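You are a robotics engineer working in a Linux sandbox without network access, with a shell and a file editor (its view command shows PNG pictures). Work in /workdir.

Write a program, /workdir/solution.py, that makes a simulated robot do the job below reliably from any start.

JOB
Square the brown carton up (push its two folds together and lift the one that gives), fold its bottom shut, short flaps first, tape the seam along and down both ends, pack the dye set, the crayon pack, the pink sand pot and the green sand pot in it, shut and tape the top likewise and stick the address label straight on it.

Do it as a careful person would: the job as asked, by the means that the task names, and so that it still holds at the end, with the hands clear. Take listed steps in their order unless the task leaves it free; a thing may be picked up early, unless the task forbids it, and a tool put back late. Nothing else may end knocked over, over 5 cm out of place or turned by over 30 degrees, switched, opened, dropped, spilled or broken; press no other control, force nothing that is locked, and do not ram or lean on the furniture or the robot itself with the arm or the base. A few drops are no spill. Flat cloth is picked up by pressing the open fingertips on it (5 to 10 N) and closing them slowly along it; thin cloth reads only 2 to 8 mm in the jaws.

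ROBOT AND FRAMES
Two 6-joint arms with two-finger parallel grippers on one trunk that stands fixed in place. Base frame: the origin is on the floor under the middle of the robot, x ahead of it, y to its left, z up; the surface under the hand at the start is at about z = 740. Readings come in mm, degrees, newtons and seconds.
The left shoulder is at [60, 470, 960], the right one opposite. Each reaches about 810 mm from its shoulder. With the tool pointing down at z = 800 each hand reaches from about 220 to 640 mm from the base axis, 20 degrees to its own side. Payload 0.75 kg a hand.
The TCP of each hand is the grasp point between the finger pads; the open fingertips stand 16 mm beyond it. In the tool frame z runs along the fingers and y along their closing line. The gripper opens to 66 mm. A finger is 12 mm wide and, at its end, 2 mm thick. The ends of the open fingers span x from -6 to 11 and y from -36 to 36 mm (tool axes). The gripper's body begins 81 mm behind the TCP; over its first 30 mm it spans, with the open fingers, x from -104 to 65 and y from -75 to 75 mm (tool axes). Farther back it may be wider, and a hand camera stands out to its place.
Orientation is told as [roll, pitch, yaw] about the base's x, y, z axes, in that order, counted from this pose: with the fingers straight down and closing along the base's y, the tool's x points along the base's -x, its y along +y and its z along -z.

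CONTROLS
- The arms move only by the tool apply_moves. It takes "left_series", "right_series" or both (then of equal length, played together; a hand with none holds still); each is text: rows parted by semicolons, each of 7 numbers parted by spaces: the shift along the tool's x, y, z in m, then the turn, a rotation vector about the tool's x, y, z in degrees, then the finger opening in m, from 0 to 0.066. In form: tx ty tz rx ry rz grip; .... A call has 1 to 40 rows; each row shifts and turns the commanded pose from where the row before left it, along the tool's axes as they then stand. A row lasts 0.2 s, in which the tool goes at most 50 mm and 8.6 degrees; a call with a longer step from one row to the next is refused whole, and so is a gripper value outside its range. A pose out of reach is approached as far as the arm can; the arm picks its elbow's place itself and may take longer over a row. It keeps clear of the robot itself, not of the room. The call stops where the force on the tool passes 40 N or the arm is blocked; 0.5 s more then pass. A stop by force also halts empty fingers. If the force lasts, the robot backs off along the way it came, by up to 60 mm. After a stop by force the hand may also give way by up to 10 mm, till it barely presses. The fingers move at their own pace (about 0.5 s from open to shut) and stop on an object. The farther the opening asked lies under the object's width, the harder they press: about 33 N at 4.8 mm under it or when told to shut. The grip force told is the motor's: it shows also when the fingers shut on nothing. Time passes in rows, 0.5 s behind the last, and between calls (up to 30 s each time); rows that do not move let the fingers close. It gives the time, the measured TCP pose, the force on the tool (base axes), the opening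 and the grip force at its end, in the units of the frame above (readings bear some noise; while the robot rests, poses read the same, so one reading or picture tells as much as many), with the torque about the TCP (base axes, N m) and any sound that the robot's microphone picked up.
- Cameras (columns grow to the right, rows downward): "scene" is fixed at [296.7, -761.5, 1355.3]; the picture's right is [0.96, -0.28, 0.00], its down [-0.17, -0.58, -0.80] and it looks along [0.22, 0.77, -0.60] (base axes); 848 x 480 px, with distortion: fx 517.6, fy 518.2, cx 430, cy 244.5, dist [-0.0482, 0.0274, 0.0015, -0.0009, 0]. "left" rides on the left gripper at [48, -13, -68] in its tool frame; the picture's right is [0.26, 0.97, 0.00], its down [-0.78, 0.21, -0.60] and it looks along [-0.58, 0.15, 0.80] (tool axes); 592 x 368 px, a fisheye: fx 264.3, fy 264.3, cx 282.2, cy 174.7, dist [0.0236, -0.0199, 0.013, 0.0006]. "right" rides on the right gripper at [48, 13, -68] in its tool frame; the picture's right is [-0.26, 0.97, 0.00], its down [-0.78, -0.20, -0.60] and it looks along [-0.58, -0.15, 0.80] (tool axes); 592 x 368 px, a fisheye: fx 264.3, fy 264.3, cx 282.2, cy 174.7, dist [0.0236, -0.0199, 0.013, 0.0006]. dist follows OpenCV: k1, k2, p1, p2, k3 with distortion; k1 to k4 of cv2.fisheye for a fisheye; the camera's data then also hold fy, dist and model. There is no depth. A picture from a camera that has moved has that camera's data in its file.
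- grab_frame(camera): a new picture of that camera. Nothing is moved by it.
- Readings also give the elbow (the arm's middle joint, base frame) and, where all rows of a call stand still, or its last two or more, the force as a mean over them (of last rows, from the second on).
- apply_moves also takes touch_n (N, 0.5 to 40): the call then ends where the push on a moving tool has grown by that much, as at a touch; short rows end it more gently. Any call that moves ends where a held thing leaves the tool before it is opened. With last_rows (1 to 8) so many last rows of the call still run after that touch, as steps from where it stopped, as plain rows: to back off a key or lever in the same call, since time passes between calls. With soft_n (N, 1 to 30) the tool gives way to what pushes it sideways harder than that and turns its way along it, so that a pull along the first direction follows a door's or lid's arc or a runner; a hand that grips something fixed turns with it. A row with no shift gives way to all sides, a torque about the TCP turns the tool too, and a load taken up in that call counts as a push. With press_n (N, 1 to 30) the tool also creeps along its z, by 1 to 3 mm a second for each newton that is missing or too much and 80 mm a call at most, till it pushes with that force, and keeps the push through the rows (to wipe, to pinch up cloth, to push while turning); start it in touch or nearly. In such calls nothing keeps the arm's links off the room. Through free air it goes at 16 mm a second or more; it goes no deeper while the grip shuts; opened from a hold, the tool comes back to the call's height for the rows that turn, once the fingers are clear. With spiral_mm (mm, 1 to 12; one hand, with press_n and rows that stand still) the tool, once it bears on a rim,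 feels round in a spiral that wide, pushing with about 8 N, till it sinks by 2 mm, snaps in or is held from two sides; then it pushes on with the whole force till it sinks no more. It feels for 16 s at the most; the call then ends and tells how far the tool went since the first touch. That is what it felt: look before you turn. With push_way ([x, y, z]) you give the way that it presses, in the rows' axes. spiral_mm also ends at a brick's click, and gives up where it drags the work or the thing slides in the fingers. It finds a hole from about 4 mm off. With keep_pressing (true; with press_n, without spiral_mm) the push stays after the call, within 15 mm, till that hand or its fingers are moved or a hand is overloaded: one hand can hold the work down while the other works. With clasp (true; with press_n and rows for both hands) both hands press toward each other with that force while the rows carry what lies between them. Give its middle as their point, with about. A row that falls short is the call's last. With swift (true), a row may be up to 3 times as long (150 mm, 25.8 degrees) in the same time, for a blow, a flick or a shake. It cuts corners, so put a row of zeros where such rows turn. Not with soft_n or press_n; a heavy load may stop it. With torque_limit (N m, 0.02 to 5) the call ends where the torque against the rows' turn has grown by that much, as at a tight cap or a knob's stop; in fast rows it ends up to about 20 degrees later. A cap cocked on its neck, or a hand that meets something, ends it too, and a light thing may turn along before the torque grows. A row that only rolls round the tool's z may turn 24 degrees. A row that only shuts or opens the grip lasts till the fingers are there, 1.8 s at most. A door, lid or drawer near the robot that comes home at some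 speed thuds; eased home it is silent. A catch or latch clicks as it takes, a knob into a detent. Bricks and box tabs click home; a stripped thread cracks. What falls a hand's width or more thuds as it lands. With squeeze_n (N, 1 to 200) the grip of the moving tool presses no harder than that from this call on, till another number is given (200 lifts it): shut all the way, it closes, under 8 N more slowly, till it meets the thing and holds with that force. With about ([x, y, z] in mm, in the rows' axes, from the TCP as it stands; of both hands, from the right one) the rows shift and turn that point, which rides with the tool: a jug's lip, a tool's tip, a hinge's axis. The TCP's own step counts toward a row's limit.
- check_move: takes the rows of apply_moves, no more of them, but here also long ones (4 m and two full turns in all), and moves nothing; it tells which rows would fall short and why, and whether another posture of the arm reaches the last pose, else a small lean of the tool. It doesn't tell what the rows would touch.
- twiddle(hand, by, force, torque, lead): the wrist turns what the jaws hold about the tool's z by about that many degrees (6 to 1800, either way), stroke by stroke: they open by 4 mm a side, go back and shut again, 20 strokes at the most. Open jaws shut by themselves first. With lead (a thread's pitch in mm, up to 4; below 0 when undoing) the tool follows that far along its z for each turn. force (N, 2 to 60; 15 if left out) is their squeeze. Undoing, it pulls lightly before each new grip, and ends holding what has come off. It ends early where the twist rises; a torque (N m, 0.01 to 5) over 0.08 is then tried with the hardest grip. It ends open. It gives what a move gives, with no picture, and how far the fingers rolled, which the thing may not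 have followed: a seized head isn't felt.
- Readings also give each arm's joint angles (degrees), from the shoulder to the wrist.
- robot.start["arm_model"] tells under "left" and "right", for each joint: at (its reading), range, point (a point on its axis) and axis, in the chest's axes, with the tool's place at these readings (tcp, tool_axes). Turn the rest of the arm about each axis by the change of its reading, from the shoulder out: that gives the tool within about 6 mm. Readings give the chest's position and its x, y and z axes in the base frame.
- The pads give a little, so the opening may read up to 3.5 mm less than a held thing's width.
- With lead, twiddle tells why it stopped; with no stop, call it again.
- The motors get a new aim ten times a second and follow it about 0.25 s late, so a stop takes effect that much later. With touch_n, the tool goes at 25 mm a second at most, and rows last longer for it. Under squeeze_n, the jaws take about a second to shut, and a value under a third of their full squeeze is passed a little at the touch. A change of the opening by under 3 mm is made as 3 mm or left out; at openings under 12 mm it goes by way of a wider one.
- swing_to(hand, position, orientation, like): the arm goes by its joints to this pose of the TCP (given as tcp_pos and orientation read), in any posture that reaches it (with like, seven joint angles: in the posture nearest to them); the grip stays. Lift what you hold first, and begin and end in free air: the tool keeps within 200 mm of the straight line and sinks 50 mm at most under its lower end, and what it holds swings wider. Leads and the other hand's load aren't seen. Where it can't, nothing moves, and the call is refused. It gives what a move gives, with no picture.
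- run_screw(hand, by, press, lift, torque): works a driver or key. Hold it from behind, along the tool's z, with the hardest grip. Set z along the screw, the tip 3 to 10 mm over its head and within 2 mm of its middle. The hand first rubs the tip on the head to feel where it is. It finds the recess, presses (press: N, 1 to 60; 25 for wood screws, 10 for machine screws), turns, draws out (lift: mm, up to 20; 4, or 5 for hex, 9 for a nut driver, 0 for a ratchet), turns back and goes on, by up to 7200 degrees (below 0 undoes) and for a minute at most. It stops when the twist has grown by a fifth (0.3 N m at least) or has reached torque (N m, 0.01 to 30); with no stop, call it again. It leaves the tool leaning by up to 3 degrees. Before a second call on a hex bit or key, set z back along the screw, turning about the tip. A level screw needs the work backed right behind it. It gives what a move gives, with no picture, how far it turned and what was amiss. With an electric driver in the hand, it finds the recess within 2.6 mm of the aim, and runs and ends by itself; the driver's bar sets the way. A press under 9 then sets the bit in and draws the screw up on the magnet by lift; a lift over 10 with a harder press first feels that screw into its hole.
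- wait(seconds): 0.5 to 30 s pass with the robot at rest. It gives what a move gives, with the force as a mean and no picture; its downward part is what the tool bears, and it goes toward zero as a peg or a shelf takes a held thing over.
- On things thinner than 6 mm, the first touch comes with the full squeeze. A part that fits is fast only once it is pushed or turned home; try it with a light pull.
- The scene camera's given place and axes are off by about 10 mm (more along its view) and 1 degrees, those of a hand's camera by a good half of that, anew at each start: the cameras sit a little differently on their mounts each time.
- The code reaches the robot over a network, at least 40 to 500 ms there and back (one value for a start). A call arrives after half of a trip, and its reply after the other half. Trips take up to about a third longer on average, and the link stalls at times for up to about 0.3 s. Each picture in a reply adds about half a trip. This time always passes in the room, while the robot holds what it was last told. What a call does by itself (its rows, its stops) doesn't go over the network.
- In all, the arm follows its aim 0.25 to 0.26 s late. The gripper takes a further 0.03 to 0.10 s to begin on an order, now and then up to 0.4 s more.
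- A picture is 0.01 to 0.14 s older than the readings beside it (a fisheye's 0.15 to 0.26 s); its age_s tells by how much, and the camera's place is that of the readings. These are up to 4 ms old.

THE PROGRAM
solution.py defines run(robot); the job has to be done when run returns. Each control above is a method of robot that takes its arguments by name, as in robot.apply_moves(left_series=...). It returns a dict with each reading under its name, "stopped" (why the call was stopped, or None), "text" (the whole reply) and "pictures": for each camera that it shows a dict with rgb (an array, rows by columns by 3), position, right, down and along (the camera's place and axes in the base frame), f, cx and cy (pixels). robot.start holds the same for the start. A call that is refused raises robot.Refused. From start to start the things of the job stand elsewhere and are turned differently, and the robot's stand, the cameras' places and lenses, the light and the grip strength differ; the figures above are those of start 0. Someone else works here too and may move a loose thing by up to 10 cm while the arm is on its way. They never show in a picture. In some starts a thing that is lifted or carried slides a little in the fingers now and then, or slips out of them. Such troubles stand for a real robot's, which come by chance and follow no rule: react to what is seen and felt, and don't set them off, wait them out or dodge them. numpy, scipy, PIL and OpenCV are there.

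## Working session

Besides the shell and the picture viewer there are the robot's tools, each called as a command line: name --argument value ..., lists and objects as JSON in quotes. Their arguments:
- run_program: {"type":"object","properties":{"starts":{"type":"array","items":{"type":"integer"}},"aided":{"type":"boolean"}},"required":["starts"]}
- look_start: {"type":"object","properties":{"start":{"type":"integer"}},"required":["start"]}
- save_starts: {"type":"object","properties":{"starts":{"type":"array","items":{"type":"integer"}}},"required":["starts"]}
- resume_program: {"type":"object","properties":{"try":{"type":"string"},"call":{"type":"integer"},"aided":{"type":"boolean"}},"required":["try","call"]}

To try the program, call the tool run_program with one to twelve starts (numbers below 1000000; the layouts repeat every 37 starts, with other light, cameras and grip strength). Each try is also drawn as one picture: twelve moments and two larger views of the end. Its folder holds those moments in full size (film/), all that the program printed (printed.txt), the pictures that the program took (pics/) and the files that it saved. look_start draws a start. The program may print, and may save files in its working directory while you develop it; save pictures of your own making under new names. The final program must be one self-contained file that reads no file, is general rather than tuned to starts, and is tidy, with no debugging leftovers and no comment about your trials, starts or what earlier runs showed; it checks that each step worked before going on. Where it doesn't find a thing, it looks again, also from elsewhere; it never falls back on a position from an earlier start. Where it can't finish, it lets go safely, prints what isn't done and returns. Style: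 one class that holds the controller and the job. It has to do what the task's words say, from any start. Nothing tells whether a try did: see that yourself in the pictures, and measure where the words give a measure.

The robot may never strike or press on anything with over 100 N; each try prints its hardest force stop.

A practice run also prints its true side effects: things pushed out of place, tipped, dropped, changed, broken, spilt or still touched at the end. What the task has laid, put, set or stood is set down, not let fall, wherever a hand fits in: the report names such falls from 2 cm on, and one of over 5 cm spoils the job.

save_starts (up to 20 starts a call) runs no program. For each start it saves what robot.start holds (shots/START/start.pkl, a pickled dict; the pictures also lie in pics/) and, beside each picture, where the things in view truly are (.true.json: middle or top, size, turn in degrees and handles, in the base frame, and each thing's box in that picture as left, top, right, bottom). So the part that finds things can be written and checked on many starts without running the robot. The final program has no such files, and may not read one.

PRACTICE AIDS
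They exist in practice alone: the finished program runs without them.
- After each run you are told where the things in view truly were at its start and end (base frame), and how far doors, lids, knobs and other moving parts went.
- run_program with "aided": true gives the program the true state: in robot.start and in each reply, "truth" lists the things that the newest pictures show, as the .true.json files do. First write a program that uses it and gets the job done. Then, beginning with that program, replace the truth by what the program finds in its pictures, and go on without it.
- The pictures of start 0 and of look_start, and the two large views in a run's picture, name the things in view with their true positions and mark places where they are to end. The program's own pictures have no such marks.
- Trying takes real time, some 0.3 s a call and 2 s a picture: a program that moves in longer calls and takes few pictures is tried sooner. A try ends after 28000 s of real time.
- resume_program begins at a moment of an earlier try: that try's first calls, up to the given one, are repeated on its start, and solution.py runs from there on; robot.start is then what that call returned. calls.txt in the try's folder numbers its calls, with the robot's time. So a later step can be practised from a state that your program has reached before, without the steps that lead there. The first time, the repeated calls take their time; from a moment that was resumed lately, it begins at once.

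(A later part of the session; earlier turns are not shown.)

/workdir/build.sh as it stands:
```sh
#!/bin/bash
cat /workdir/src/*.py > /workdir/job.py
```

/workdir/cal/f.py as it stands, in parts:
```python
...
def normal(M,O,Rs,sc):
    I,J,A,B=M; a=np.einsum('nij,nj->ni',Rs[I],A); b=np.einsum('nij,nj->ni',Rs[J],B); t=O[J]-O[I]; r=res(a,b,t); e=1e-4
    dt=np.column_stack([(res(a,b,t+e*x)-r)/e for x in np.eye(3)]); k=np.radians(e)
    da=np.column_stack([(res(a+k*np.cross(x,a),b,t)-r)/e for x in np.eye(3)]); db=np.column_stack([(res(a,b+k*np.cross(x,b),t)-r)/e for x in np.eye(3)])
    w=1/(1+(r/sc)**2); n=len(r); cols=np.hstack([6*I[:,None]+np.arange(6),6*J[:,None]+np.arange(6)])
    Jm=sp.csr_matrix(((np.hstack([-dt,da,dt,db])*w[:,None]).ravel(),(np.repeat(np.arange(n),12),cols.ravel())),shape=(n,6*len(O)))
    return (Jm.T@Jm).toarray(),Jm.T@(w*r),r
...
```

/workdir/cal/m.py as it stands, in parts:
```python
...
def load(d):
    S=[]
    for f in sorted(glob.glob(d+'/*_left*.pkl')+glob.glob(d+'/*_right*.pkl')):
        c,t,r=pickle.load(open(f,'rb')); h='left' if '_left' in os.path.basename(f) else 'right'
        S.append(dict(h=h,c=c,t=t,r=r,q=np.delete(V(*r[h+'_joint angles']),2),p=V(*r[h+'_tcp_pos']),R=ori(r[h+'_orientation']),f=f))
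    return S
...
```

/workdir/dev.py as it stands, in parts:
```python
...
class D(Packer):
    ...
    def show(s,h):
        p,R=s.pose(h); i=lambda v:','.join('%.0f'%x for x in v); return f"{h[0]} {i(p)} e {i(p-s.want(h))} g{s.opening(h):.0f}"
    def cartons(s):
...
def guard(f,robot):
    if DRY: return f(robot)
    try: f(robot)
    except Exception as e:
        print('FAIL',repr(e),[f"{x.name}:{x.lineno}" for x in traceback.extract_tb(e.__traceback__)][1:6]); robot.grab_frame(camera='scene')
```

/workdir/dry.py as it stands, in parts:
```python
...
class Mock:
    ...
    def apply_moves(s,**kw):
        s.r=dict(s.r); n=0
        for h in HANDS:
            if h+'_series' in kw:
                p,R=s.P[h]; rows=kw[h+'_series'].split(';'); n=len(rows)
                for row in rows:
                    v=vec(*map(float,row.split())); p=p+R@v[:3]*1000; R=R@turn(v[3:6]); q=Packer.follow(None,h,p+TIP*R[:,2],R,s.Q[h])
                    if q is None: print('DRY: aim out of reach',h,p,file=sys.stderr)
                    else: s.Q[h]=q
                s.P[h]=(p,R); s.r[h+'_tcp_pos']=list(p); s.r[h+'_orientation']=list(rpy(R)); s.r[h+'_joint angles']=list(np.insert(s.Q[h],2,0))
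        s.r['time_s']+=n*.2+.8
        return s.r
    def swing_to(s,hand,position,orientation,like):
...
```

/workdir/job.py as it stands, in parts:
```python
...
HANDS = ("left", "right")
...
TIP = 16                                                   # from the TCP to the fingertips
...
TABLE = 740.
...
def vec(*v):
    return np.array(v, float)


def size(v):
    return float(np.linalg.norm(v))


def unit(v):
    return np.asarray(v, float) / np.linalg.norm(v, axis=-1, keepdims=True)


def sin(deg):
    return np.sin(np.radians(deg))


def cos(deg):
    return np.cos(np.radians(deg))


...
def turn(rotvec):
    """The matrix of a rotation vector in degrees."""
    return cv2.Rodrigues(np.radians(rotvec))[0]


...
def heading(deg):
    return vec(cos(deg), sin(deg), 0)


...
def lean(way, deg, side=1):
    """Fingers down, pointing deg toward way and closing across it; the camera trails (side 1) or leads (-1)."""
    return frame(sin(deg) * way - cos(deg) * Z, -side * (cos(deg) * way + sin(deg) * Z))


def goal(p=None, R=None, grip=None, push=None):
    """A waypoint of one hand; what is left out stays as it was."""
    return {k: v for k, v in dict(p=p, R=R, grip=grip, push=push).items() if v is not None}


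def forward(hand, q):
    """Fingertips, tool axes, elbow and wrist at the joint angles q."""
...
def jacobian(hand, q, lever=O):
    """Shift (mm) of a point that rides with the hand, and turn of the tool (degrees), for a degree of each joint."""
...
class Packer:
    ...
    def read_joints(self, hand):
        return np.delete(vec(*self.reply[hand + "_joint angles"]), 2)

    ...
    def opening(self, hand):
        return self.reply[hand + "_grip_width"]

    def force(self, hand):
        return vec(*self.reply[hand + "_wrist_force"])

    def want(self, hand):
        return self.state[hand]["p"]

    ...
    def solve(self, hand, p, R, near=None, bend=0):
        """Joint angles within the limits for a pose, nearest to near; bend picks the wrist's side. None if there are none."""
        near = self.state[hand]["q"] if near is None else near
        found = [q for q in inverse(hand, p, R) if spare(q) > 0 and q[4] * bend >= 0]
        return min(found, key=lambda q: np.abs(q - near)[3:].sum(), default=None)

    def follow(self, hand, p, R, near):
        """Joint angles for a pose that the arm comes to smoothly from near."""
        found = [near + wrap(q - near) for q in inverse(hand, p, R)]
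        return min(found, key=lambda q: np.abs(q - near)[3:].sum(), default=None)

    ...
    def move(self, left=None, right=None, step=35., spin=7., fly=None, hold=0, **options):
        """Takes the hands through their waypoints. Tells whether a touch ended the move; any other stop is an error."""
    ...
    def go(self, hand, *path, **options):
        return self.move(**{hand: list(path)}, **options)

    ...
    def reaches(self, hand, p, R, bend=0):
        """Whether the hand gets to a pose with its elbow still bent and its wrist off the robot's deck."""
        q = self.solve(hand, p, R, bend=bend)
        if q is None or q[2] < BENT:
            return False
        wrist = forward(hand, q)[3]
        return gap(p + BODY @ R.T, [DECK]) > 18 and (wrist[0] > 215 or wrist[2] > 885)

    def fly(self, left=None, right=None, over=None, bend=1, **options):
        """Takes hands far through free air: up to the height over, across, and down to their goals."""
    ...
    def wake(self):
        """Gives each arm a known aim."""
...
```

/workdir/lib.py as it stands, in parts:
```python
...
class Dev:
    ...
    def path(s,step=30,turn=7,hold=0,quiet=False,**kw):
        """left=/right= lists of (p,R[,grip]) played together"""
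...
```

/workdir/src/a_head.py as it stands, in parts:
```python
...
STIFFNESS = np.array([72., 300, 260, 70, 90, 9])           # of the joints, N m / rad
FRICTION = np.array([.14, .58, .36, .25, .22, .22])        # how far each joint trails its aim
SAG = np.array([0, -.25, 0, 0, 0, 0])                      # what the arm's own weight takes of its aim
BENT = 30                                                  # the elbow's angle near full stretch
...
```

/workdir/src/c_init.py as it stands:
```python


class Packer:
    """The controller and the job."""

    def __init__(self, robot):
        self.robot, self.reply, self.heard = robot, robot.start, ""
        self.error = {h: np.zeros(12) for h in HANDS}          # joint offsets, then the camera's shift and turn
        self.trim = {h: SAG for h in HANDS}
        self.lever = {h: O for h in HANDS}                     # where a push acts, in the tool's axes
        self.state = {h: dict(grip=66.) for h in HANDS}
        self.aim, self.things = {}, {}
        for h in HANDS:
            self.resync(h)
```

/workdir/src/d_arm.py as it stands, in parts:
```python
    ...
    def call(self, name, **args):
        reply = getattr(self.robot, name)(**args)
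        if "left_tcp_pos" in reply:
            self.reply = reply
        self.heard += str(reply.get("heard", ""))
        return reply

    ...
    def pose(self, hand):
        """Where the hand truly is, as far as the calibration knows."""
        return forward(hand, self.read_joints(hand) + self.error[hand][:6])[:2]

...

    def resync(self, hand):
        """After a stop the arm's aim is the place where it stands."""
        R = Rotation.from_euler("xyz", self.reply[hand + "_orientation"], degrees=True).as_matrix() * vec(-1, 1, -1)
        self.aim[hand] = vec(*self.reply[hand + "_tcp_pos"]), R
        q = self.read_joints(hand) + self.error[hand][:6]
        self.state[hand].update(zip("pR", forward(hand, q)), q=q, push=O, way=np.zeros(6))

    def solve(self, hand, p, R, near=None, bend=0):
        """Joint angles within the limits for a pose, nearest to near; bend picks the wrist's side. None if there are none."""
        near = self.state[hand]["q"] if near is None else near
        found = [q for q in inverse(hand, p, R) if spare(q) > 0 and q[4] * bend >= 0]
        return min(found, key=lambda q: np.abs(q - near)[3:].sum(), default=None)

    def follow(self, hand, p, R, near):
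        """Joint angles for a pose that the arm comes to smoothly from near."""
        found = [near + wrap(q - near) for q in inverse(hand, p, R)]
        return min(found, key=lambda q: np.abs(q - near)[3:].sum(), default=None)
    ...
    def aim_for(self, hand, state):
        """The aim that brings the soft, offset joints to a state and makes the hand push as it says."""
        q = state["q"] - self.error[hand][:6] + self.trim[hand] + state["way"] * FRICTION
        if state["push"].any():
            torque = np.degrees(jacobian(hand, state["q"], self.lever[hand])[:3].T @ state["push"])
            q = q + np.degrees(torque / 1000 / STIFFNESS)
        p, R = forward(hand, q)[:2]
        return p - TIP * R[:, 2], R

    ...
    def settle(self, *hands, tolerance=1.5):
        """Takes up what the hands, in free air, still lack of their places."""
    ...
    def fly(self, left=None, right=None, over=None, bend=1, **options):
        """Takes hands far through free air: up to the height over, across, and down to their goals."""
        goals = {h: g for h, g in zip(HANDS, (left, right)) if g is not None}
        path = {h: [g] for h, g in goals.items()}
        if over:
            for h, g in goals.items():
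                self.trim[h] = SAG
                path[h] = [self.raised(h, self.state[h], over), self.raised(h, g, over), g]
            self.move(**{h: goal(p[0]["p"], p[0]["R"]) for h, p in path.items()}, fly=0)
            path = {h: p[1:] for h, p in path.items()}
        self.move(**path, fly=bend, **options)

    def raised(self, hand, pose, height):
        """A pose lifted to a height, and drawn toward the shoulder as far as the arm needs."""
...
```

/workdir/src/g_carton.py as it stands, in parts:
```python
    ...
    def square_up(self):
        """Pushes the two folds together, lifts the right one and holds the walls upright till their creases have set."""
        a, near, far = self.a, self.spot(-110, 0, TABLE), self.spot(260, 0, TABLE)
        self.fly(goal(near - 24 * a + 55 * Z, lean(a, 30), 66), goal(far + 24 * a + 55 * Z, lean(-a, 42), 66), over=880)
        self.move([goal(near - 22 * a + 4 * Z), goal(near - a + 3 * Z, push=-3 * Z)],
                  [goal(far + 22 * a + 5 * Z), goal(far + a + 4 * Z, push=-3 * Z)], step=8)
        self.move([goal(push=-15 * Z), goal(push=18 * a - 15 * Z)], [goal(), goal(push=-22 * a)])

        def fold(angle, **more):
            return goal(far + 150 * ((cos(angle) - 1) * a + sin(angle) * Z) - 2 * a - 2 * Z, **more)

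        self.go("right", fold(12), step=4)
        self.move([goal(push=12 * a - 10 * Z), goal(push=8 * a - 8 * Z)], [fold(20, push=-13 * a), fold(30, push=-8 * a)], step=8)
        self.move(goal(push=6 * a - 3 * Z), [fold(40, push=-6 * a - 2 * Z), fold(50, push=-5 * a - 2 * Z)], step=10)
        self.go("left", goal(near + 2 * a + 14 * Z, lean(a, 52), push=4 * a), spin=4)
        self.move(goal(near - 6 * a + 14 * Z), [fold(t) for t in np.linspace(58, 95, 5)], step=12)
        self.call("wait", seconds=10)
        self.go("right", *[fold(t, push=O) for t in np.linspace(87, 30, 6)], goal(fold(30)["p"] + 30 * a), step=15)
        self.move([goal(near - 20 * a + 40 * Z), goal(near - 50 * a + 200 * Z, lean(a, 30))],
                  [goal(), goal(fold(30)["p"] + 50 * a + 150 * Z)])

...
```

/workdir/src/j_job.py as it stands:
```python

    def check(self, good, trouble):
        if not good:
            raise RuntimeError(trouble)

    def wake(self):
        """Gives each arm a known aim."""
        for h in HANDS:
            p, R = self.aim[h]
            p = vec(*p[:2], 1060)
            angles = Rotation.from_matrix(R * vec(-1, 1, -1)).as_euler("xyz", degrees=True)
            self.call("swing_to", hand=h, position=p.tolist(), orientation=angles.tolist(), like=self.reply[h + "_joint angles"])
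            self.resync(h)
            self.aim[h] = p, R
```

run_program --starts '[9]' --aided true

```text
start 9: the program ran to its end; ended at 13 s after 6 calls; force stops 1, the hardest at 40 N; side effects: none; picture: runs/061_start9/film.png
truly, at the start (base frame, mm): brown carton middle [437.0, -64.0, 742.0], turned -93.0 degrees; dye set middle [321.0, 134.0, 756.0], turned 102.0 degrees; brown carton inside top [395.0, -62.0, 818.0], turned -93.0 degrees; crayon pack middle [460.0, 193.0, 751.0], turned 107.0 degrees; sand pot middle [335.0, 304.0, 759.0], turned -78.0 degrees; sand pot middle [422.0, 339.0, 759.0], turned -13.0 degrees; address label middle [611.0, 151.0, 815.0], turned -103.0 degrees; brown carton left bottom flap middle [356.0, -25.0, 748.0], turned to 0.0 degrees (shut 90.0, open 0.0); brown carton front bottom flap middle [351.0, -60.0, 742.0], turned to 0.0 degrees (shut 90.0, open 0.0); brown carton left wall middle [439.0, -29.0, 748.0], turned to 2.0 degrees (shut 90.0, open 0.0); brown carton back bottom flap middle [343.0, -209.0, 751.0], turned to 0.0 degrees (shut 90.0, open 0.0); brown carton left top flap middle [521.0, -33.0, 748.0], turned to 0.0 degrees (shut 90.0, open 0.0); brown carton back wall middle [429.0, -214.0, 751.0], turned to 178.0 degrees (shut 90.0, open 0.0); brown carton front top flap middle [523.0, -69.0, 742.0], turned to 0.0 degrees (shut 90.0, open 0.0); brown carton right bottom flap middle [345.0, -245.0, 744.0], turned to -0.0 degrees (shut 90.0, open 0.0); brown carton right wall middle [427.0, -249.0, 744.0], turned to 2.0 degrees (shut 90.0, open 0.0)
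truly, at the end (base frame, mm): brown carton middle [437.0, -64.0, 742.0], turned -93.0 degrees; dye set middle [321.0, 134.0, 756.0], turned 102.0 degrees; brown carton inside top [395.0, -62.0, 818.0], turned -93.0 degrees; crayon pack middle [460.0, 193.0, 751.0], turned 107.0 degrees; sand pot middle [335.0, 304.0, 759.0], turned -78.0 degrees; sand pot middle [422.0, 339.0, 759.0], turned -13.0 degrees; address label middle [611.0, 151.0, 815.0], turned -103.0 degrees; brown carton left wall middle [439.0, -29.0, 748.0], turned to 2.0 degrees (shut 90.0, open 0.0); brown carton right wall middle [427.0, -249.0, 744.0], turned to 2.0 degrees (shut 90.0, open 0.0); brown carton left top flap middle [521.0, -33.0, 748.0], turned to 0.0 degrees (shut 90.0, open 0.0); brown carton right bottom flap middle [345.0, -245.0, 744.0], turned to -0.0 degrees (shut 90.0, open 0.0); brown carton left bottom flap middle [356.0, -25.0, 748.0], turned to 0.0 degrees (shut 90.0, open 0.0); brown carton right top flap middle [510.0, -253.0, 744.0], turned to -0.0 degrees (shut 90.0, open 0.0); brown carton back wall middle [429.0, -214.0, 751.0], turned to 178.0 degrees (shut 90.0, open 0.0); red tape gun middle [444.0, -496.0, 769.0], turned 10.0 degrees; brown carton back bottom flap middle [343.0, -209.0, 751.0], turned to 0.0 degrees (shut 90.0, open 0.0)
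truly, parts that move: brown carton left bottom flap turns from 90 (shut) to 0 (open) degrees: 0 at the start, 0 to 0 on the way, 0 at the end; brown carton front bottom flap turns from 90 (shut) to 0 (open) degrees: 0 at the start, 0 to 0 on the way, 0 at the end; brown carton left wall turns from 90 (shut) to 0 (open) degrees: 2 at the start, 2 to 2 on the way, 2 at the end; brown carton back bottom flap turns from 90 (shut) to 0 (open) degrees: 0 at the start, 0 to 0 on the way, 0 at the end; brown carton left top flap turns from 90 (shut) to 0 (open) degrees: 0 at the start, 0 to 0 on the way, 0 at the end; brown carton back wall turns from 90 (shut) to 0 (open) degrees: 178 at the start, 178 to 178 on the way, 178 at the end; brown carton front top flap turns from 90 (shut) to 0 (open) degrees: 0 at the start, 0 to 0 on the way, 0 at the end; brown carton right bottom flap turns from 90 (shut) to 0 (open) degrees: -0 at the start, -0 to -0 on the way, -0 at the end
```

```bash
cd /workdir && bash lg | cut -c1-150
```

```text
[3|3] square_up:377 l 355,228,1031 e -1,0,-2 g66 r 355,-46,1031 e 0,-0,-4 g66  | 433,-139,746 y-93 t0 
[4|9] square_up:377 l 440,74,784 e -4,4,-11 g66 r 420,-347,789 e -2,0,-6 g66 
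[5|12] square_up:378 l 450,65,744 e 8,18,1 g65 r 422,-346,745 e -1,-21,1 g66 stopped in row 10 (left hand): the force on the tool passed its limit 
FAIL RuntimeError('an arm was stopped: stopped in row 10 (left hand): the force on the tool passed its limit at 40 N (the readings are from after the 
```

```bash
cd /workdir && cp solution.py /tmp/sol_main.py && cat > solution.py <<'E'
import sys; sys.path.insert(0,'/workdir')
from dev import *
def job(robot):
    s=D(robot); s.verbose=0; s.wake(); rng=np.random.default_rng(0); data=[]
    def rec(kind):
        for h in HANDS:
            p,R=s.aim[h]; qa=s.follow(h,p+TIP*R[:,2],R,s.state[h]['q']); data.append((h,kind,s.state[h]['q'],s.state[h]['way'],qa,s.read_joints(h)))
    for i in range(14):
        g={}
        for h,sg in zip(HANDS,(1,-1)):
            while 1:
                p=vec(rng.uniform(270,500),sg*rng.uniform(150,450),rng.uniform(900,1080)); R=lean(heading(rng.uniform(0,360)),rng.uniform(0,50))@turn(rng.uniform(-90,90)*Z)
                if i%2: p=vec(rng.uniform(400,500),sg*rng.uniform(130,180),rng.uniform(900,950))
                q=s.solve(h,p,R,bend=1)
                if s.reaches(h,p,R,1) and q[2]>42 and 25<q[4]<115 and abs(q[5])<150 and abs(q[3])<100: break
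            g[h]=goal(p,R)
        s.fly(**g); rec('fast')
        for k in range(3):
            s.move(**{h:goal(s.want(h)+ (unit(rng.normal(size=3))*14 if k else -14*Z)) for h in HANDS},step=(5,5,14)[k]); rec(('slow','slow','mid')[k])
    pickle.dump(data,open('data.pkl','wb'))
def run(robot): guard(job,robot)
E
python3 dry.py 9
```

```text
dry ok, time 122.20000000000006
```

run_program --starts '[9,21]' --aided true

```text
start 9: the program ran to its end; ended at 124 s after 58 calls; force stops 0; side effects: none; picture: runs/062_start9/film.png
truly, at the start (base frame, mm): brown carton middle [437.0, -64.0, 742.0], turned -93.0 degrees; dye set middle [321.0, 134.0, 756.0], turned 102.0 degrees; brown carton inside top [395.0, -62.0, 818.0], turned -93.0 degrees; crayon pack middle [460.0, 193.0, 751.0], turned 107.0 degrees; sand pot middle [335.0, 304.0, 759.0], turned -78.0 degrees; sand pot middle [422.0, 339.0, 759.0], turned -13.0 degrees; address label middle [611.0, 151.0, 815.0], turned -103.0 degrees; brown carton left bottom flap middle [356.0, -25.0, 748.0], turned to 0.0 degrees (shut 90.0, open 0.0); brown carton front bottom flap middle [351.0, -60.0, 742.0], turned to 0.0 degrees (shut 90.0, open 0.0); brown carton left wall middle [439.0, -29.0, 748.0], turned to 2.0 degrees (shut 90.0, open 0.0); brown carton back bottom flap middle [343.0, -209.0, 751.0], turned to 0.0 degrees (shut 90.0, open 0.0); brown carton left top flap middle [521.0, -33.0, 748.0], turned to 0.0 degrees (shut 90.0, open 0.0); brown carton back wall middle [429.0, -214.0, 751.0], turned to 178.0 degrees (shut 90.0, open 0.0); brown carton front top flap middle [523.0, -69.0, 742.0], turned to 0.0 degrees (shut 90.0, open 0.0); brown carton right bottom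 flap middle [345.0, -245.0, 744.0], turned to -0.0 degrees (shut 90.0, open 0.0); brown carton right wall middle [427.0, -249.0, 744.0], turned to 2.0 degrees (shut 90.0, open 0.0)
truly, at the end (base frame, mm): brown carton middle [437.0, -64.0, 742.0], turned -93.0 degrees; dye set middle [321.0, 134.0, 756.0], turned 102.0 degrees; brown carton inside top [395.0, -62.0, 818.0], turned -93.0 degrees; crayon pack middle [460.0, 193.0, 751.0], turned 107.0 degrees; sand pot middle [335.0, 304.0, 759.0], turned -78.0 degrees; sand pot middle [422.0, 339.0, 759.0], turned -13.0 degrees; address label middle [611.0, 151.0, 815.0], turned -103.0 degrees; brown carton back wall middle [429.0, -214.0, 751.0], turned to 178.0 degrees (shut 90.0, open 0.0); brown carton back bottom flap middle [343.0, -209.0, 751.0], turned to 0.0 degrees (shut 90.0, open 0.0); brown carton right wall middle [427.0, -249.0, 744.0], turned to 2.0 degrees (shut 90.0, open 0.0); brown carton back top flap middle [515.0, -218.0, 751.0], turned to 0.0 degrees (shut 90.0, open 0.0); brown carton left wall middle [439.0, -29.0, 748.0], turned to 2.0 degrees (shut 90.0, open 0.0); brown carton front bottom flap middle [351.0, -60.0, 742.0], turned to 0.0 degrees (shut 90.0, open 0.0); brown carton right bottom flap middle [345.0, -245.0, 744.0], turned to -0.0 degrees (shut 90.0, open 0.0); brown carton left bottom flap middle [356.0, -25.0, 748.0], turned to 0.0 degrees (shut 90.0, open 0.0); brown carton front top flap middle [523.0, -69.0, 742.0], turned to 0.0 degrees (shut 90.0, open 0.0)
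truly, parts that move: brown carton left bottom flap turns from 90 (shut) to 0 (open) degrees: 0 at the start, 0 to 0 on the way, 0 at the end; brown carton front bottom flap turns from 90 (shut) to 0 (open) degrees: 0 at the start, 0 to 0 on the way, 0 at the end; brown carton left wall turns from 90 (shut) to 0 (open) degrees: 2 at the start, 2 to 2 on the way, 2 at the end; brown carton back bottom flap turns from 90 (shut) to 0 (open) degrees: 0 at the start, 0 to 0 on the way, 0 at the end; brown carton left top flap turns from 90 (shut) to 0 (open) degrees: 0 at the start, 0 to 0 on the way, 0 at the end; brown carton back wall turns from 90 (shut) to 0 (open) degrees: 178 at the start, 178 to 178 on the way, 178 at the end; brown carton front top flap turns from 90 (shut) to 0 (open) degrees: 0 at the start, 0 to 0 on the way, 0 at the end; brown carton right bottom flap turns from 90 (shut) to 0 (open) degrees: -0 at the start, -0 to -0 on the way, -0 at the end

start 21: the program ran to its end; ended at 116 s after 58 calls; force stops 0; side effects: none; picture: runs/062_start21/film.png
truly, at the start (base frame, mm): brown carton middle [518.0, -209.0, 742.0], turned -85.0 degrees; dye set middle [365.0, -55.0, 756.0], turned -81.0 degrees; brown carton inside top [476.0, -213.0, 818.0], turned -85.0 degrees; crayon pack middle [513.0, 53.0, 751.0], turned -37.0 degrees; sand pot middle [325.0, 76.0, 759.0], turned 178.0 degrees; sand pot middle [406.0, 101.0, 759.0], turned 51.0 degrees; address label middle [634.0, 127.0, 815.0], turned -88.0 degrees; brown carton left bottom flap middle [432.0, -181.0, 748.0], turned to 0.0 degrees (shut 90.0, open 0.0); brown carton front bottom flap middle [432.0, -217.0, 742.0], turned to 0.0 degrees (shut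 90.0, open 0.0); folded batik t-shirt middle [442.0, 855.0, 771.0], turned -89.0 degrees; brown carton back bottom flap middle [445.0, -366.0, 751.0], turned to 0.0 degrees (shut 90.0, open 0.0); brown carton left wall middle [514.0, -174.0, 748.0], turned to 2.0 degrees (shut 90.0, open 0.0); folded batik t-shirt middle [445.0, 860.0, 750.0], turned -91.0 degrees; brown carton back wall middle [531.0, -359.0, 751.0], turned to 178.0 degrees (shut 90.0, open 0.0); brown carton left top flap middle [597.0, -167.0, 748.0], turned to 0.0 degrees (shut 90.0, open 0.0); brown carton front top flap middle [604.0, -202.0, 742.0], turned to 0.0 degrees (shut 90.0, open 0.0)
truly, at the end (base frame, mm): brown carton middle [518.0, -209.0, 742.0], turned -85.0 degrees; dye set middle [365.0, -55.0, 756.0], turned -81.0 degrees; brown carton inside top [476.0, -213.0, 818.0], turned -85.0 degrees; crayon pack middle [513.0, 53.0, 751.0], turned -37.0 degrees; sand pot middle [406.0, 101.0, 759.0], turned 51.0 degrees; address label middle [634.0, 127.0, 815.0], turned -88.0 degrees; brown carton left bottom flap middle [432.0, -181.0, 748.0], turned to 0.0 degrees (shut 90.0, open 0.0); brown carton front bottom flap middle [432.0, -217.0, 742.0], turned to 0.0 degrees (shut 90.0, open 0.0); brown carton left wall middle [514.0, -174.0, 748.0], turned to 2.0 degrees (shut 90.0, open 0.0); brown carton left top flap middle [597.0, -167.0, 748.0], turned to 0.0 degrees (shut 90.0, open 0.0); brown carton front top flap middle [604.0, -202.0, 742.0], turned to 0.0 degrees (shut 90.0, open 0.0); brown carton back bottom flap middle [445.0, -366.0, 751.0], turned to 0.0 degrees (shut 90.0, open 0.0); brown carton back wall middle [531.0, -359.0, 751.0], turned to 178.0 degrees (shut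 90.0, open 0.0); label feeder middle [660.0, 128.0, 777.0], turned -88.0 degrees; brown carton back top flap middle [617.0, -351.0, 751.0], turned to 0.0 degrees (shut 90.0, open 0.0); leaflet middle [814.0, -256.0, 873.0], turned -90.0 degrees
truly, parts that move: brown carton left bottom flap turns from 90 (shut) to 0 (open) degrees: 0 at the start, 0 to 0 on the way, 0 at the end; brown carton front bottom flap turns from 90 (shut) to 0 (open) degrees: 0 at the start, 0 to 0 on the way, 0 at the end; brown carton back bottom flap turns from 90 (shut) to 0 (open) degrees: 0 at the start, 0 to 0 on the way, 0 at the end; brown carton left wall turns from 90 (shut) to 0 (open) degrees: 2 at the start, 2 to 2 on the way, 2 at the end; brown carton back wall turns from 90 (shut) to 0 (open) degrees: 178 at the start, 178 to 178 on the way, 178 at the end; brown carton left top flap turns from 90 (shut) to 0 (open) degrees: 0 at the start, 0 to 0 on the way, 0 at the end; brown carton front top flap turns from 90 (shut) to 0 (open) degrees: 0 at the start, 0 to 0 on the way, 0 at the end; brown carton back top flap turns from 90 (shut) to 0 (open) degrees: 0 at the start, 0 to 0 on the way, 0 at the end
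```

```bash
cd /workdir && cat > /tmp/fit.py <<'E'
import sys,pickle,glob; sys.path.insert(0,'/workdir')
from job import *
np.set_printoptions(precision=2,suppress=True,linewidth=200)
for f in sorted(glob.glob('/workdir/runs/062*/data.pkl')):
    D=pickle.load(open(f,'rb')); print(f)
    for h in HANDS:
      d=[x for x in D if x[0]==h]; kind=np.array([x[1] for x in d]); Q=np.array([x[2] for x in d]); W=np.array([x[3] for x in d]); E=np.array([x[4]-x[5] for x in d])
      G=[]
      for q in Q:
        p,R,e,w=forward(h,q); J=jacobian(h,q,vec(0,0,-130))[2]; Jw=jacobian(h,q,vec(0,0,-216))[2]; G.append((J,Jw))
      G=np.array(G)
      for j in range(6):
        out=''
        for k in ('fast','slow'):
            m=(kind==k) if k=='fast' else (kind!='fast'); A=np.column_stack([W[m,j],np.ones(m.sum())]+([G[m,0,j]] if 0<j<5 else [])); c=np.linalg.lstsq(A,E[m,j],rcond=None)[0]; out+=f' {k} {c} sd {np.std(A@c-E[m,j]):.2f}'
        print(h[0],j+1,out)
E
python3 /tmp/fit.py
```

```text
/workdir/runs/062_start21/data.pkl
l 1  fast [0.12 0.08] sd 0.18 slow [0.15 0.05] sd 0.18
l 2  fast [0.79 0.57 0.21] sd 0.20 slow [0.76 0.03 0.15] sd 0.23
l 3  fast [ 0.55 -1.59 -0.27] sd 0.27 slow [ 0.44 -0.15  0.03] sd 0.24
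l 4  fast [ 0.19 -0.08  0.4 ] sd 0.16 slow [ 0.19 -0.06  0.23] sd 0.15
l 5  fast [ 0.25 -0.07  0.39] sd 0.15 slow [ 0.17 -0.07  0.22] sd 0.24
l 6  fast [0.31 0.16] sd 0.30 slow [0.26 0.17] sd 0.21
r 1  fast [ 0.16 -0.02] sd 0.17 slow [0.14 0.03] sd 0.16
r 2  fast [0.79 0.82 0.25] sd 0.17 slow [ 0.75 -0.01  0.14] sd 0.24
r 3  fast [ 0.33 -2.43 -0.38] sd 0.26 slow [ 0.47 -0.91 -0.08] sd 0.29
r 4  fast [ 0.29 -0.04  0.17] sd 0.13 slow [ 0.17 -0.01  0.27] sd 0.15
r 5  fast [0.15 0.22 0.4 ] sd 0.21 slow [0.21 0.2  0.18] sd 0.21
r 6  fast [0.35 0.09] sd 0.21 slow [0.18 0.03] sd 0.23
/workdir/runs/062_start9/data.pkl
l 1  fast [0.07 0.08] sd 0.13 slow [0.07 0.13] sd 0.13
l 2  fast [ 0.65 -0.22  0.1 ] sd 0.13 slow [0.76 0.05 0.15] sd 0.18
l 3  fast [0.35 1.72 0.42] sd 0.24 slow [0.48 0.84 0.25] sd 0.23
l 4  fast [ 0.24 -0.04  0.14] sd 0.11 slow [ 0.16 -0.11  0.14] sd 0.16
l 5  fast [ 0.27  0.05 -0.  ] sd 0.20 slow [0.32 0.11 0.05] sd 0.20
l 6  fast [0.13 0.11] sd 0.19 slow [0.16 0.2 ] sd 0.21
r 1  fast [0.04 0.03] sd 0.20 slow [ 0.11 -0.01] sd 0.11
r 2  fast [0.67 0.21 0.15] sd 0.17 slow [ 0.67 -0.2   0.12] sd 0.20
r 3  fast [ 0.48 -1.08 -0.11] sd 0.27 slow [ 0.4  -0.03  0.08] sd 0.21
r 4  fast [ 0.19 -0.05  0.4 ] sd 0.19 slow [ 0.13 -0.02  0.3 ] sd 0.13
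r 5  fast [0.3  0.25 0.22] sd 0.18 slow [0.21 0.16 0.12] sd 0.23
r 6  fast [0.24 0.07] sd 0.37 slow [ 0.2 -0. ] sd 0.20
```

```bash
cd /workdir && cat > /tmp/fit.py <<'E'
import sys,pickle,glob; sys.path.insert(0,'/workdir')
from job import *
np.set_printoptions(precision=3,suppress=True,linewidth=200)
d=[]
for f in sorted(glob.glob('/workdir/runs/062*/data.pkl')): d+=pickle.load(open(f,'rb'))
kind=np.array([x[1] for x in d]); Q=np.array([x[2] for x in d]); W=np.array([x[3] for x in d]); E=np.array([x[4]-x[5] for x in d]); G=np.array([jacobian(x[0],x[2],vec(0,0,-130))[2] for x in d])
grp=np.array([(i>=len(d)//2)*2+(x[0]=='right') for i,x in enumerate(d)])
for j in range(6):
    for nm,cols in (('w,G',[W[:,j],G[:,j]]),('w,G,1,w|G|',[W[:,j],G[:,j],1+0*G[:,j],W[:,j]*abs(G[:,j])])):
        A=np.column_stack(cols); c=np.linalg.lstsq(A,E[:,j],rcond=1e-6)[0]; r=E[:,j]-A@c; print(j+1,nm,c,'sd %.2f'%r.std(),'grp',np.array([r[grp==g].mean() for g in range(4)]),'fast*way %.2f'%np.mean((r*W[:,j])[kind=='fast']))
    R=r.reshape(-1,4,2); print('   within-pose sd %.2f'%R.std(1,ddof=1).mean(), 'Grange',G[:,j].min().round(1),G[:,j].max().round(1))
E
python3 /tmp/fit.py
```

```text
1 w,G [0.117 0.   ] sd 0.17 grp [ 0.064  0.022  0.118 -0.005] fast*way -0.02
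1 w,G,1,w|G| [0.116 0.    0.05  0.   ] sd 0.17 grp [ 0.014 -0.028  0.068 -0.055] fast*way -0.02
   within-pose sd 0.11 Grange 0.0 0.0
2 w,G [0.721 0.141] sd 0.22 grp [ 0.006  0.007 -0.019  0.014] fast*way -0.02
2 w,G,1,w|G| [-0.068  0.171  0.173  0.109] sd 0.17 grp [ 0.019 -0.01  -0.006 -0.003] fast*way 0.00
   within-pose sd 0.13 Grange -9.5 -4.7
3 w,G [0.449 0.08 ] sd 0.28 grp [ 0.133 -0.082  0.015 -0.073] fast*way -0.00
3 w,G,1,w|G| [ 0.401  0.016 -0.329  0.01 ] sd 0.28 grp [ 0.136 -0.082  0.019 -0.073] fast*way -0.01
   within-pose sd 0.22 Grange -5.6 -3.9
4 w,G [0.173 0.298] sd 0.16 grp [-0.062  0.002 -0.058 -0.028] fast*way 0.05
4 w,G,1,w|G| [ 0.148  0.237 -0.046  0.071] sd 0.16 grp [-0.02   0.034 -0.017  0.003] fast*way 0.06
   within-pose sd 0.12 Grange -1.1 0.6
5 w,G [0.227 0.214] sd 0.25 grp [-0.057  0.203  0.067  0.185] fast*way 0.04
5 w,G,1,w|G| [ 0.253  0.196  0.104 -0.024] sd 0.25 grp [-0.154  0.101 -0.031  0.084] fast*way 0.01
   within-pose sd 0.19 Grange -0.5 0.9
6 w,G [ 0.225 -0.   ] sd 0.25 grp [0.17  0.031 0.171 0.011] fast*way 0.03
6 w,G,1,w|G| [ 0.213 -0.     0.097  0.   ] sd 0.25 grp [ 0.075 -0.065  0.075 -0.085] fast*way 0.05
   within-pose sd 0.20 Grange -0.0 0.0
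```

```bash
cd /workdir && python3 - <<'E'
p='/workdir/src/a_head.py'; s=open(p).read()
s=s.replace("FRICTION = np.array([.14, .58, .36, .25, .22, .22])        # how far each joint trails its aim\n","FRICTION = np.array([.12, .1, .45, .17, .23, .22])         # how far each joint trails its aim, the shoulder by its load\n")
s=s.replace("SAG = np.array([0, -.25, 0, 0, 0, 0])                      # what the arm's own weight takes of its aim","SAG = np.array([0, .145, .08, .28, .21, 0])                # how far each joint gives under the arm's weight, by its load")
open(p,'w').write(s)
p='/workdir/src/d_arm.py'; s=open(p).read()
s=s.replace('''        q = state["q"] - self.error[hand][:6] + self.trim[hand] + state["way"] * FRICTION
''','''        load = jacobian(hand, state["q"], -130 * Z)[2]
        q = state["q"] - self.error[hand][:6] + self.trim[hand] + SAG * load + state["way"] * FRICTION * vec(1, abs(load[1]), 1, 1, 1, 1)
''').replace("self.trim[h] = SAG","self.trim[h] = np.zeros(6)")
open(p,'w').write(s)
p='/workdir/src/c_init.py'; s=open(p).read()
s=s.replace("{h: SAG for h in HANDS}","{h: np.zeros(6) for h in HANDS}")
open(p,'w').write(s)
p='/workdir/src/g_carton.py'; s=open(p).read()
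s=s.replace('''over=880)
''','''over=880)
        self.settle(*HANDS, tolerance=2.5)
''')
open(p,'w').write(s)
E
cp /tmp/sol_main.py solution.py; python3 dry.py 9
```

```text
   fold_long:473 15 HANDS NEAR 0 HANDS NEAR 10 [ 47  22  88  15  49 -36] [ 46  25  90  42  52 -81]
   fold_long:475 1 HANDS NEAR 0 [ 46  25  90  42  52 -81]
   fold_long:478 7 HANDS NEAR 0 [ 44 -10 106  36  67 -70]dry ok, time 175.8
```

run_program --starts '[9]' --aided true

```text
start 9: the program ran to its end; ended at 17 s after 9 calls; force stops 1, the hardest at 40 N; side effects: none; picture: runs/063_start9/film.png
truly, at the start (base frame, mm): brown carton middle [437.0, -64.0, 742.0], turned -93.0 degrees; dye set middle [321.0, 134.0, 756.0], turned 102.0 degrees; brown carton inside top [395.0, -62.0, 818.0], turned -93.0 degrees; crayon pack middle [460.0, 193.0, 751.0], turned 107.0 degrees; sand pot middle [335.0, 304.0, 759.0], turned -78.0 degrees; sand pot middle [422.0, 339.0, 759.0], turned -13.0 degrees; address label middle [611.0, 151.0, 815.0], turned -103.0 degrees; brown carton left bottom flap middle [356.0, -25.0, 748.0], turned to 0.0 degrees (shut 90.0, open 0.0); brown carton front bottom flap middle [351.0, -60.0, 742.0], turned to 0.0 degrees (shut 90.0, open 0.0); brown carton left wall middle [439.0, -29.0, 748.0], turned to 2.0 degrees (shut 90.0, open 0.0); brown carton back bottom flap middle [343.0, -209.0, 751.0], turned to 0.0 degrees (shut 90.0, open 0.0); brown carton left top flap middle [521.0, -33.0, 748.0], turned to 0.0 degrees (shut 90.0, open 0.0); brown carton back wall middle [429.0, -214.0, 751.0], turned to 178.0 degrees (shut 90.0, open 0.0); brown carton front top flap middle [523.0, -69.0, 742.0], turned to 0.0 degrees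 (shut 90.0, open 0.0); brown carton right bottom flap middle [345.0, -245.0, 744.0], turned to -0.0 degrees (shut 90.0, open 0.0); brown carton right wall middle [427.0, -249.0, 744.0], turned to 2.0 degrees (shut 90.0, open 0.0)
truly, at the end (base frame, mm): brown carton middle [437.0, -64.0, 742.0], turned -93.0 degrees; dye set middle [321.0, 134.0, 756.0], turned 102.0 degrees; brown carton inside top [395.0, -62.0, 818.0], turned -93.0 degrees; crayon pack middle [460.0, 193.0, 751.0], turned 107.0 degrees; sand pot middle [335.0, 304.0, 759.0], turned -78.0 degrees; sand pot middle [422.0, 339.0, 759.0], turned -13.0 degrees; address label middle [611.0, 151.0, 815.0], turned -103.0 degrees; brown carton left wall middle [439.0, -29.0, 748.0], turned to 2.0 degrees (shut 90.0, open 0.0); brown carton right wall middle [427.0, -249.0, 744.0], turned to 2.0 degrees (shut 90.0, open 0.0); brown carton left top flap middle [521.0, -33.0, 748.0], turned to 0.0 degrees (shut 90.0, open 0.0); brown carton right bottom flap middle [345.0, -245.0, 744.0], turned to -0.0 degrees (shut 90.0, open 0.0); brown carton right top flap middle [510.0, -253.0, 744.0], turned to -0.0 degrees (shut 90.0, open 0.0); brown carton left bottom flap middle [356.0, -25.0, 748.0], turned to 0.0 degrees (shut 90.0, open 0.0); brown carton back wall middle [429.0, -214.0, 751.0], turned to 178.0 degrees (shut 90.0, open 0.0); red tape gun middle [444.0, -496.0, 769.0], turned 10.0 degrees; brown carton front top flap middle [523.0, -69.0, 742.0], turned to 0.0 degrees (shut 90.0, open 0.0)
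truly, parts that move: brown carton left bottom flap turns from 90 (shut) to 0 (open) degrees: 0 at the start, 0 to 0 on the way, 0 at the end; brown carton front bottom flap turns from 90 (shut) to 0 (open) degrees: 0 at the start, 0 to 0 on the way, 0 at the end; brown carton left wall turns from 90 (shut) to 0 (open) degrees: 2 at the start, 2 to 2 on the way, 2 at the end; brown carton back bottom flap turns from 90 (shut) to 0 (open) degrees: 0 at the start, 0 to 0 on the way, 0 at the end; brown carton left top flap turns from 90 (shut) to 0 (open) degrees: 0 at the start, 0 to 0 on the way, 0 at the end; brown carton back wall turns from 90 (shut) to 0 (open) degrees: 178 at the start, 178 to 178 on the way, 178 at the end; brown carton front top flap turns from 90 (shut) to 0 (open) degrees: 0 at the start, 0 to 0 on the way, 0 at the end; brown carton right bottom flap turns from 90 (shut) to 0 (open) degrees: -0 at the start, -0 to -0 on the way, -0 at the end
```

```bash
cd /workdir && bash lg | cut -c1-150
```

```text
[3|3] square_up:378 l 356,228,1033 e -0,-0,1 g66 r 355,-46,1038 e -0,0,3 g66  | 433,-139,746 y-93 t0 
[4|9] square_up:378 l 443,70,795 e -1,0,-0 g66 r 420,-347,793 e -2,1,-2 g66 
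[5|11] square_up:379 r 425,-347,796 e 3,1,1 g66 
[6|12] square_up:379 r 419,-348,794 e -3,-1,-1 g66 
[7|14] square_up:380 l 452,57,743 e 9,10,0 g65 r 426,-345,745 e 2,-21,1 g66 
[8|17] square_up:382 l 452,55,743 e 9,8,0 g66 r 427,-334,745 e 4,-9,1 g66 stopped in row 7 (right hand): the force on the tool passed its limit 
FAIL RuntimeError('an arm was stopped: stopped in row 7 (right hand): the force on the tool passed its limit at 40 N (the readings are from after the 
```

```bash
cd /workdir && python3 - <<'E'
p='/workdir/src/g_carton.py'; s=open(p).read()
i=s.index("        self.settle(*HANDS, tolerance=2.5)\n"); j=s.index('        self.go("right", fold(12), step=4)')
s=s[:i]+'''        self.move(goal(near - 20 * a + 14 * Z), goal(far + 20 * a + 16 * Z), step=12)
        for h in HANDS:
            self.go(h, goal(self.want(h) - 24 * Z), step=4, touch_n=5)
        near[2], far[2] = self.want("left")[2], self.want("right")[2]
        self.move(goal(near - a + Z / 2), goal(far + a + Z / 2), step=5)
        self.move([goal(push=5 * a - 4 * Z), goal(push=17 * a - 10 * Z)], [goal(push=-5 * a - 2 * Z), goal(push=-20 * a)])

        def fold(angle, **more):
            return goal(far + 150 * ((cos(angle) - 1) * a + sin(angle) * Z) - 2 * a - 7 * Z, **more)

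'''+s[j:]
s=s.replace("near + 2 * a + 14 * Z","near + 2 * a + 11 * Z").replace("near - 6 * a + 14 * Z","near - 6 * a + 11 * Z")
open(p,'w').write(s)
p='/workdir/dev.py'; s=open(p).read()
s=s.replace("g{s.opening(h):.0f}\"","g{s.opening(h):.0f} F{size(s.force(h)):.0f}\"")
open(p,'w').write(s)
p='/workdir/dry.py'; s=open(p).read()
s=s.replace("        s.r['time_s']+=n*.2+.8\n","        s.r['time_s']+=n*.2+.8; s.r['stopped']=None\n")
open(p,'w').write(s)
E
python3 dry.py 9 | grep -v HANDS
```

```text
dry ok, time 178.6
```

resume_program --try "063_start9" --call 1 --aided true

```text
start 9: the program ran to its end; ended at 48 s after 18 calls; force stops 0; side effects: none; picture: runs/064_start9/film.png
truly, at the start (base frame, mm): brown carton middle [437.0, -64.0, 742.0], turned -93.0 degrees; dye set middle [321.0, 134.0, 756.0], turned 102.0 degrees; brown carton inside top [395.0, -62.0, 818.0], turned -93.0 degrees; crayon pack middle [460.0, 193.0, 751.0], turned 107.0 degrees; sand pot middle [335.0, 304.0, 759.0], turned -78.0 degrees; sand pot middle [422.0, 339.0, 759.0], turned -13.0 degrees; address label middle [611.0, 151.0, 815.0], turned -103.0 degrees; brown carton left bottom flap middle [356.0, -25.0, 748.0], turned to 0.0 degrees (shut 90.0, open 0.0); brown carton front bottom flap middle [351.0, -60.0, 742.0], turned to 0.0 degrees (shut 90.0, open 0.0); brown carton left wall middle [439.0, -29.0, 748.0], turned to 2.0 degrees (shut 90.0, open 0.0); brown carton back bottom flap middle [343.0, -209.0, 751.0], turned to 0.0 degrees (shut 90.0, open 0.0); brown carton left top flap middle [521.0, -33.0, 748.0], turned to 0.0 degrees (shut 90.0, open 0.0); brown carton back wall middle [429.0, -214.0, 751.0], turned to 178.0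 degrees (shut 90.0, open 0.0); brown carton front top flap middle [523.0, -69.0, 742.0], turned to 0.0 degrees (shut 90.0, open 0.0); brown carton right bottom flap middle [345.0, -245.0, 744.0], turned to -0.0 degrees (shut 90.0, open 0.0); brown carton right wall middle [427.0, -249.0, 744.0], turned to 2.0 degrees (shut 90.0, open 0.0)
truly, at the end (base frame, mm): brown carton middle [443.0, -28.0, 742.0], turned -91.0 degrees; dye set middle [321.0, 134.0, 756.0], turned 102.0 degrees; brown carton inside top [401.0, -27.0, 818.0], turned -91.0 degrees; crayon pack middle [460.0, 193.0, 751.0], turned 107.0 degrees; sand pot middle [335.0, 304.0, 759.0], turned -78.0 degrees; sand pot middle [422.0, 339.0, 759.0], turned -13.0 degrees; address label middle [611.0, 151.0, 815.0], turned -103.0 degrees; brown carton left wall middle [443.0, 7.0, 748.0], turned to 2.0 degrees (shut 90.0, open 0.0); brown carton left bottom flap middle [361.0, 9.0, 748.0], turned to 0.3 degrees (shut 90.0, open 0.0); red tape gun middle [444.0, -496.0, 769.0], turned 10.0 degrees; brown carton left top flap middle [526.0, 6.0, 748.0], turned to 0.0 degrees (shut 90.0, open 0.0); brown carton front bottom flap middle [356.0, -26.0, 742.0], turned to 0.0 degrees (shut 90.0, open 0.0); brown carton right wall middle [440.0, -213.0, 744.0], turned to 2.0 degrees (shut 90.0, open 0.0); brown carton front top flap middle [529.0, -29.0, 742.0], turned to 0.0 degrees (shut 90.0, open 0.0); brown carton right bottom flap middle [357.0, -211.0, 744.0], turned to -0.0 degrees (shut 90.0, open 0.0); label feeder middle [637.0, 145.0, 777.0], turned -103.0 degrees
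truly, parts that move: brown carton left bottom flap turns from 90 (shut) to 0 (open) degrees: 0 at the start, 0 to 0.3 on the way, 0.3 at the end; brown carton front bottom flap turns from 90 (shut) to 0 (open) degrees: 0 at the start, 0 to 0 on the way, 0 at the end; brown carton left wall turns from 90 (shut) to 0 (open) degrees: 2 at the start, 2 to 2 on the way, 2 at the end; brown carton back bottom flap turns from 90 (shut) to 0 (open) degrees: 0 at the start, 0 to 0 on the way, 0 at the end; brown carton left top flap turns from 90 (shut) to 0 (open) degrees: 0 at the start, 0 to 0 on the way, 0 at the end; brown carton back wall turns from 90 (shut) to 0 (open) degrees: 178 at the start, 178 to 178 on the way, 178 at the end; brown carton front top flap turns from 90 (shut) to 0 (open) degrees: 0 at the start, 0 to 0 on the way, 0 at the end; brown carton right bottom flap turns from 90 (shut) to 0 (open) degrees: -0 at the start, -0 to -0 on the way, -0 at the end
```

```bash
cd /workdir && bash lg | cut -c1-150
```

```text
[3|4] square_up:378 l 354,229,1038 e -1,-0,-0 g66 F0 r 355,-46,1037 e -0,0,3 g66 F10  | 433,-139,746 y-93 t0 
[4|10] square_up:378 l 443,71,794 e -1,1,-1 g66 F3 r 421,-346,794 e -1,1,-1 g66 F2 
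[5|12] square_up:379 l 445,66,754 e 1,-0,0 g66 F6 r 423,-342,758 e 1,1,2 g66 F4 
[6|14] square_up:381 l 445,65,743 e 1,-1,13 g65 F4 stopped in row 5 (left hand): the force on the tool changed by as much
[7|16] square_up:381 r 422,-343,745 e -0,1,13 g66 F5 stopped in row 6 (right hand): the force on the tool changed by as muc
[8|17] square_up:383 l 448,42,754 e 5,-5,11 g66 F7 r 430,-324,748 e 6,0,2 g66 F3  | 433,-135,746 y-93 t0 
[9|19] square_up:384 l 420,17,752 e -23,-30,9 g66 F9 r 421,-300,752 e -2,25,6 g66 F7  | 433,-113,746 y-91 t0 
[10|21] square_up:389 r 411,-278,777 e -13,40,8 g66 F6  | 428,-118,746 y-89 t0 
[11|24] square_up:390 l 421,17,753 e -22,-30,9 g66 F9 r 423,-284,820 e -2,17,7 g66 F4  | 438,-110,746 y-89 t0 
[12|26] square_up:391 l 421,16,752 e -22,-30,9 g66 F4 r 424,-257,857 e -2,11,4 g66 F4  | 438,-109,746 y-89 t0 
[13|28] square_up:392 l 438,32,767 e -5,-12,13 g66 F2  | 442,-103,746 y-91 t0 
[14|31] square_up:393 l 439,40,766 e -4,-12,12 g66 F8 r 426,-147,892 e -6,12,4 g66 F6 
[15|42] square_up:394 
[16|46] square_up:395 r 428,-331,819 e 5,0,6 g66 F5 
[17|48] square_up:396 l 437,86,958 e -8,-10,15 g66 F4 r 422,-350,968 e -0,1,5 g66 F4 
SAVED open call 17 /workdir/runs/064_start9
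FAIL RuntimeError('not open') ['job:6', 'check:46', 'check:504']
```

```bash
cd /workdir && python3 - <<'E'
p='/workdir/src/g_carton.py'; s=open(p).read()
i=s.index("        self.move(goal(near - 20 * a + 14 * Z)"); j=s.index('        self.go("right", fold(12), step=4)')
s=s[:i]+'''        self.move(goal(near - 8 * a + 16 * Z), goal(far + 10 * a + 18 * Z), step=12)
        self.settle(*HANDS, tolerance=2.5)
        self.move(goal(near - 7 * a + Z), goal(far + 9 * a + 2 * Z), step=4)
        near[2], far[2] = self.pose("left")[0][2], self.pose("right")[0][2]
        self.check(max(near[2], far[2]) < TABLE + 9, "the fingers aren't on the table beside the folds")
        self.state["right"]["way"] = np.zeros(6)
        self.move([goal(near - 4 * a, push=-10 * Z), goal(push=8 * a - 10 * Z), goal(push=14 * a - 10 * Z)],
                  [goal(far + Z / 2), goal(push=-10 * a), goal(push=-20 * a)], step=4)

        def fold(angle, **more):
            return goal(far + 150 * ((cos(angle) - 1) * a + sin(angle) * Z) - 3 * a - 7 * Z, **more)

'''+s[j:]
s=s.replace("near - 24 * a + 55 * Z","near - 10 * a + 55 * Z").replace("far + 24 * a + 55 * Z","far + 12 * a + 55 * Z")
open(p,'w').write(s)
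p='/workdir/src/d_arm.py'; s=open(p).read()
i=s.index('    def resync('); j=s.index('    def solve(')
s=s[:i]+'''    def resync(self, hand):
        """After a stop the arm's aim is only roughly known: it holds the hand where it stands."""
        q = self.read_joints(hand) + self.error[hand][:6]
        self.state[hand].update(zip("pR", forward(hand, q)), q=q, push=O, way=np.zeros(6))
        self.trim[hand] = np.zeros(6)
        self.aim[hand] = self.aim_for(hand, self.state[hand])
        self.unsure.add(hand)

    def take_aim(self, hand):
        """In free air, tells the arm outright the aim that it is thought to have."""
        p, R = self.aim[hand]
        angles = Rotation.from_matrix(R * vec(-1, 1, -1)).as_euler("xyz", degrees=True)
        self.call("swing_to", hand=hand, position=p.tolist(), orientation=angles.tolist(), like=self.reply[hand + "_joint angles"])
        self.unsure.discard(hand)

'''+s[j:]
s=s.replace('''            path = {h: p[1:] for h, p in path.items()}
''','''            path = {h: p[1:] for h, p in path.items()}
            for h in sorted(self.unsure & set(goals)):
                self.take_aim(h)
''')
open(p,'w').write(s)
p='/workdir/src/c_init.py'; s=open(p).read()
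s=s.replace("self.aim, self.things = {}, {}","self.aim, self.unsure, self.things = {}, set(), {}")
open(p,'w').write(s)
p='/workdir/src/j_job.py'; s=open(p).read()
s=s[:s.index('\n    def wake')]
open(p,'w').write(s)
E
sed -i 's/s.error=CAL9; s.wake();/s.error=CAL9; [s.resync(h) for h in HANDS];/' solution.py
python3 dry.py 9 | grep -v HANDS
```

```text
dry ok, time 178.20000000000002
```

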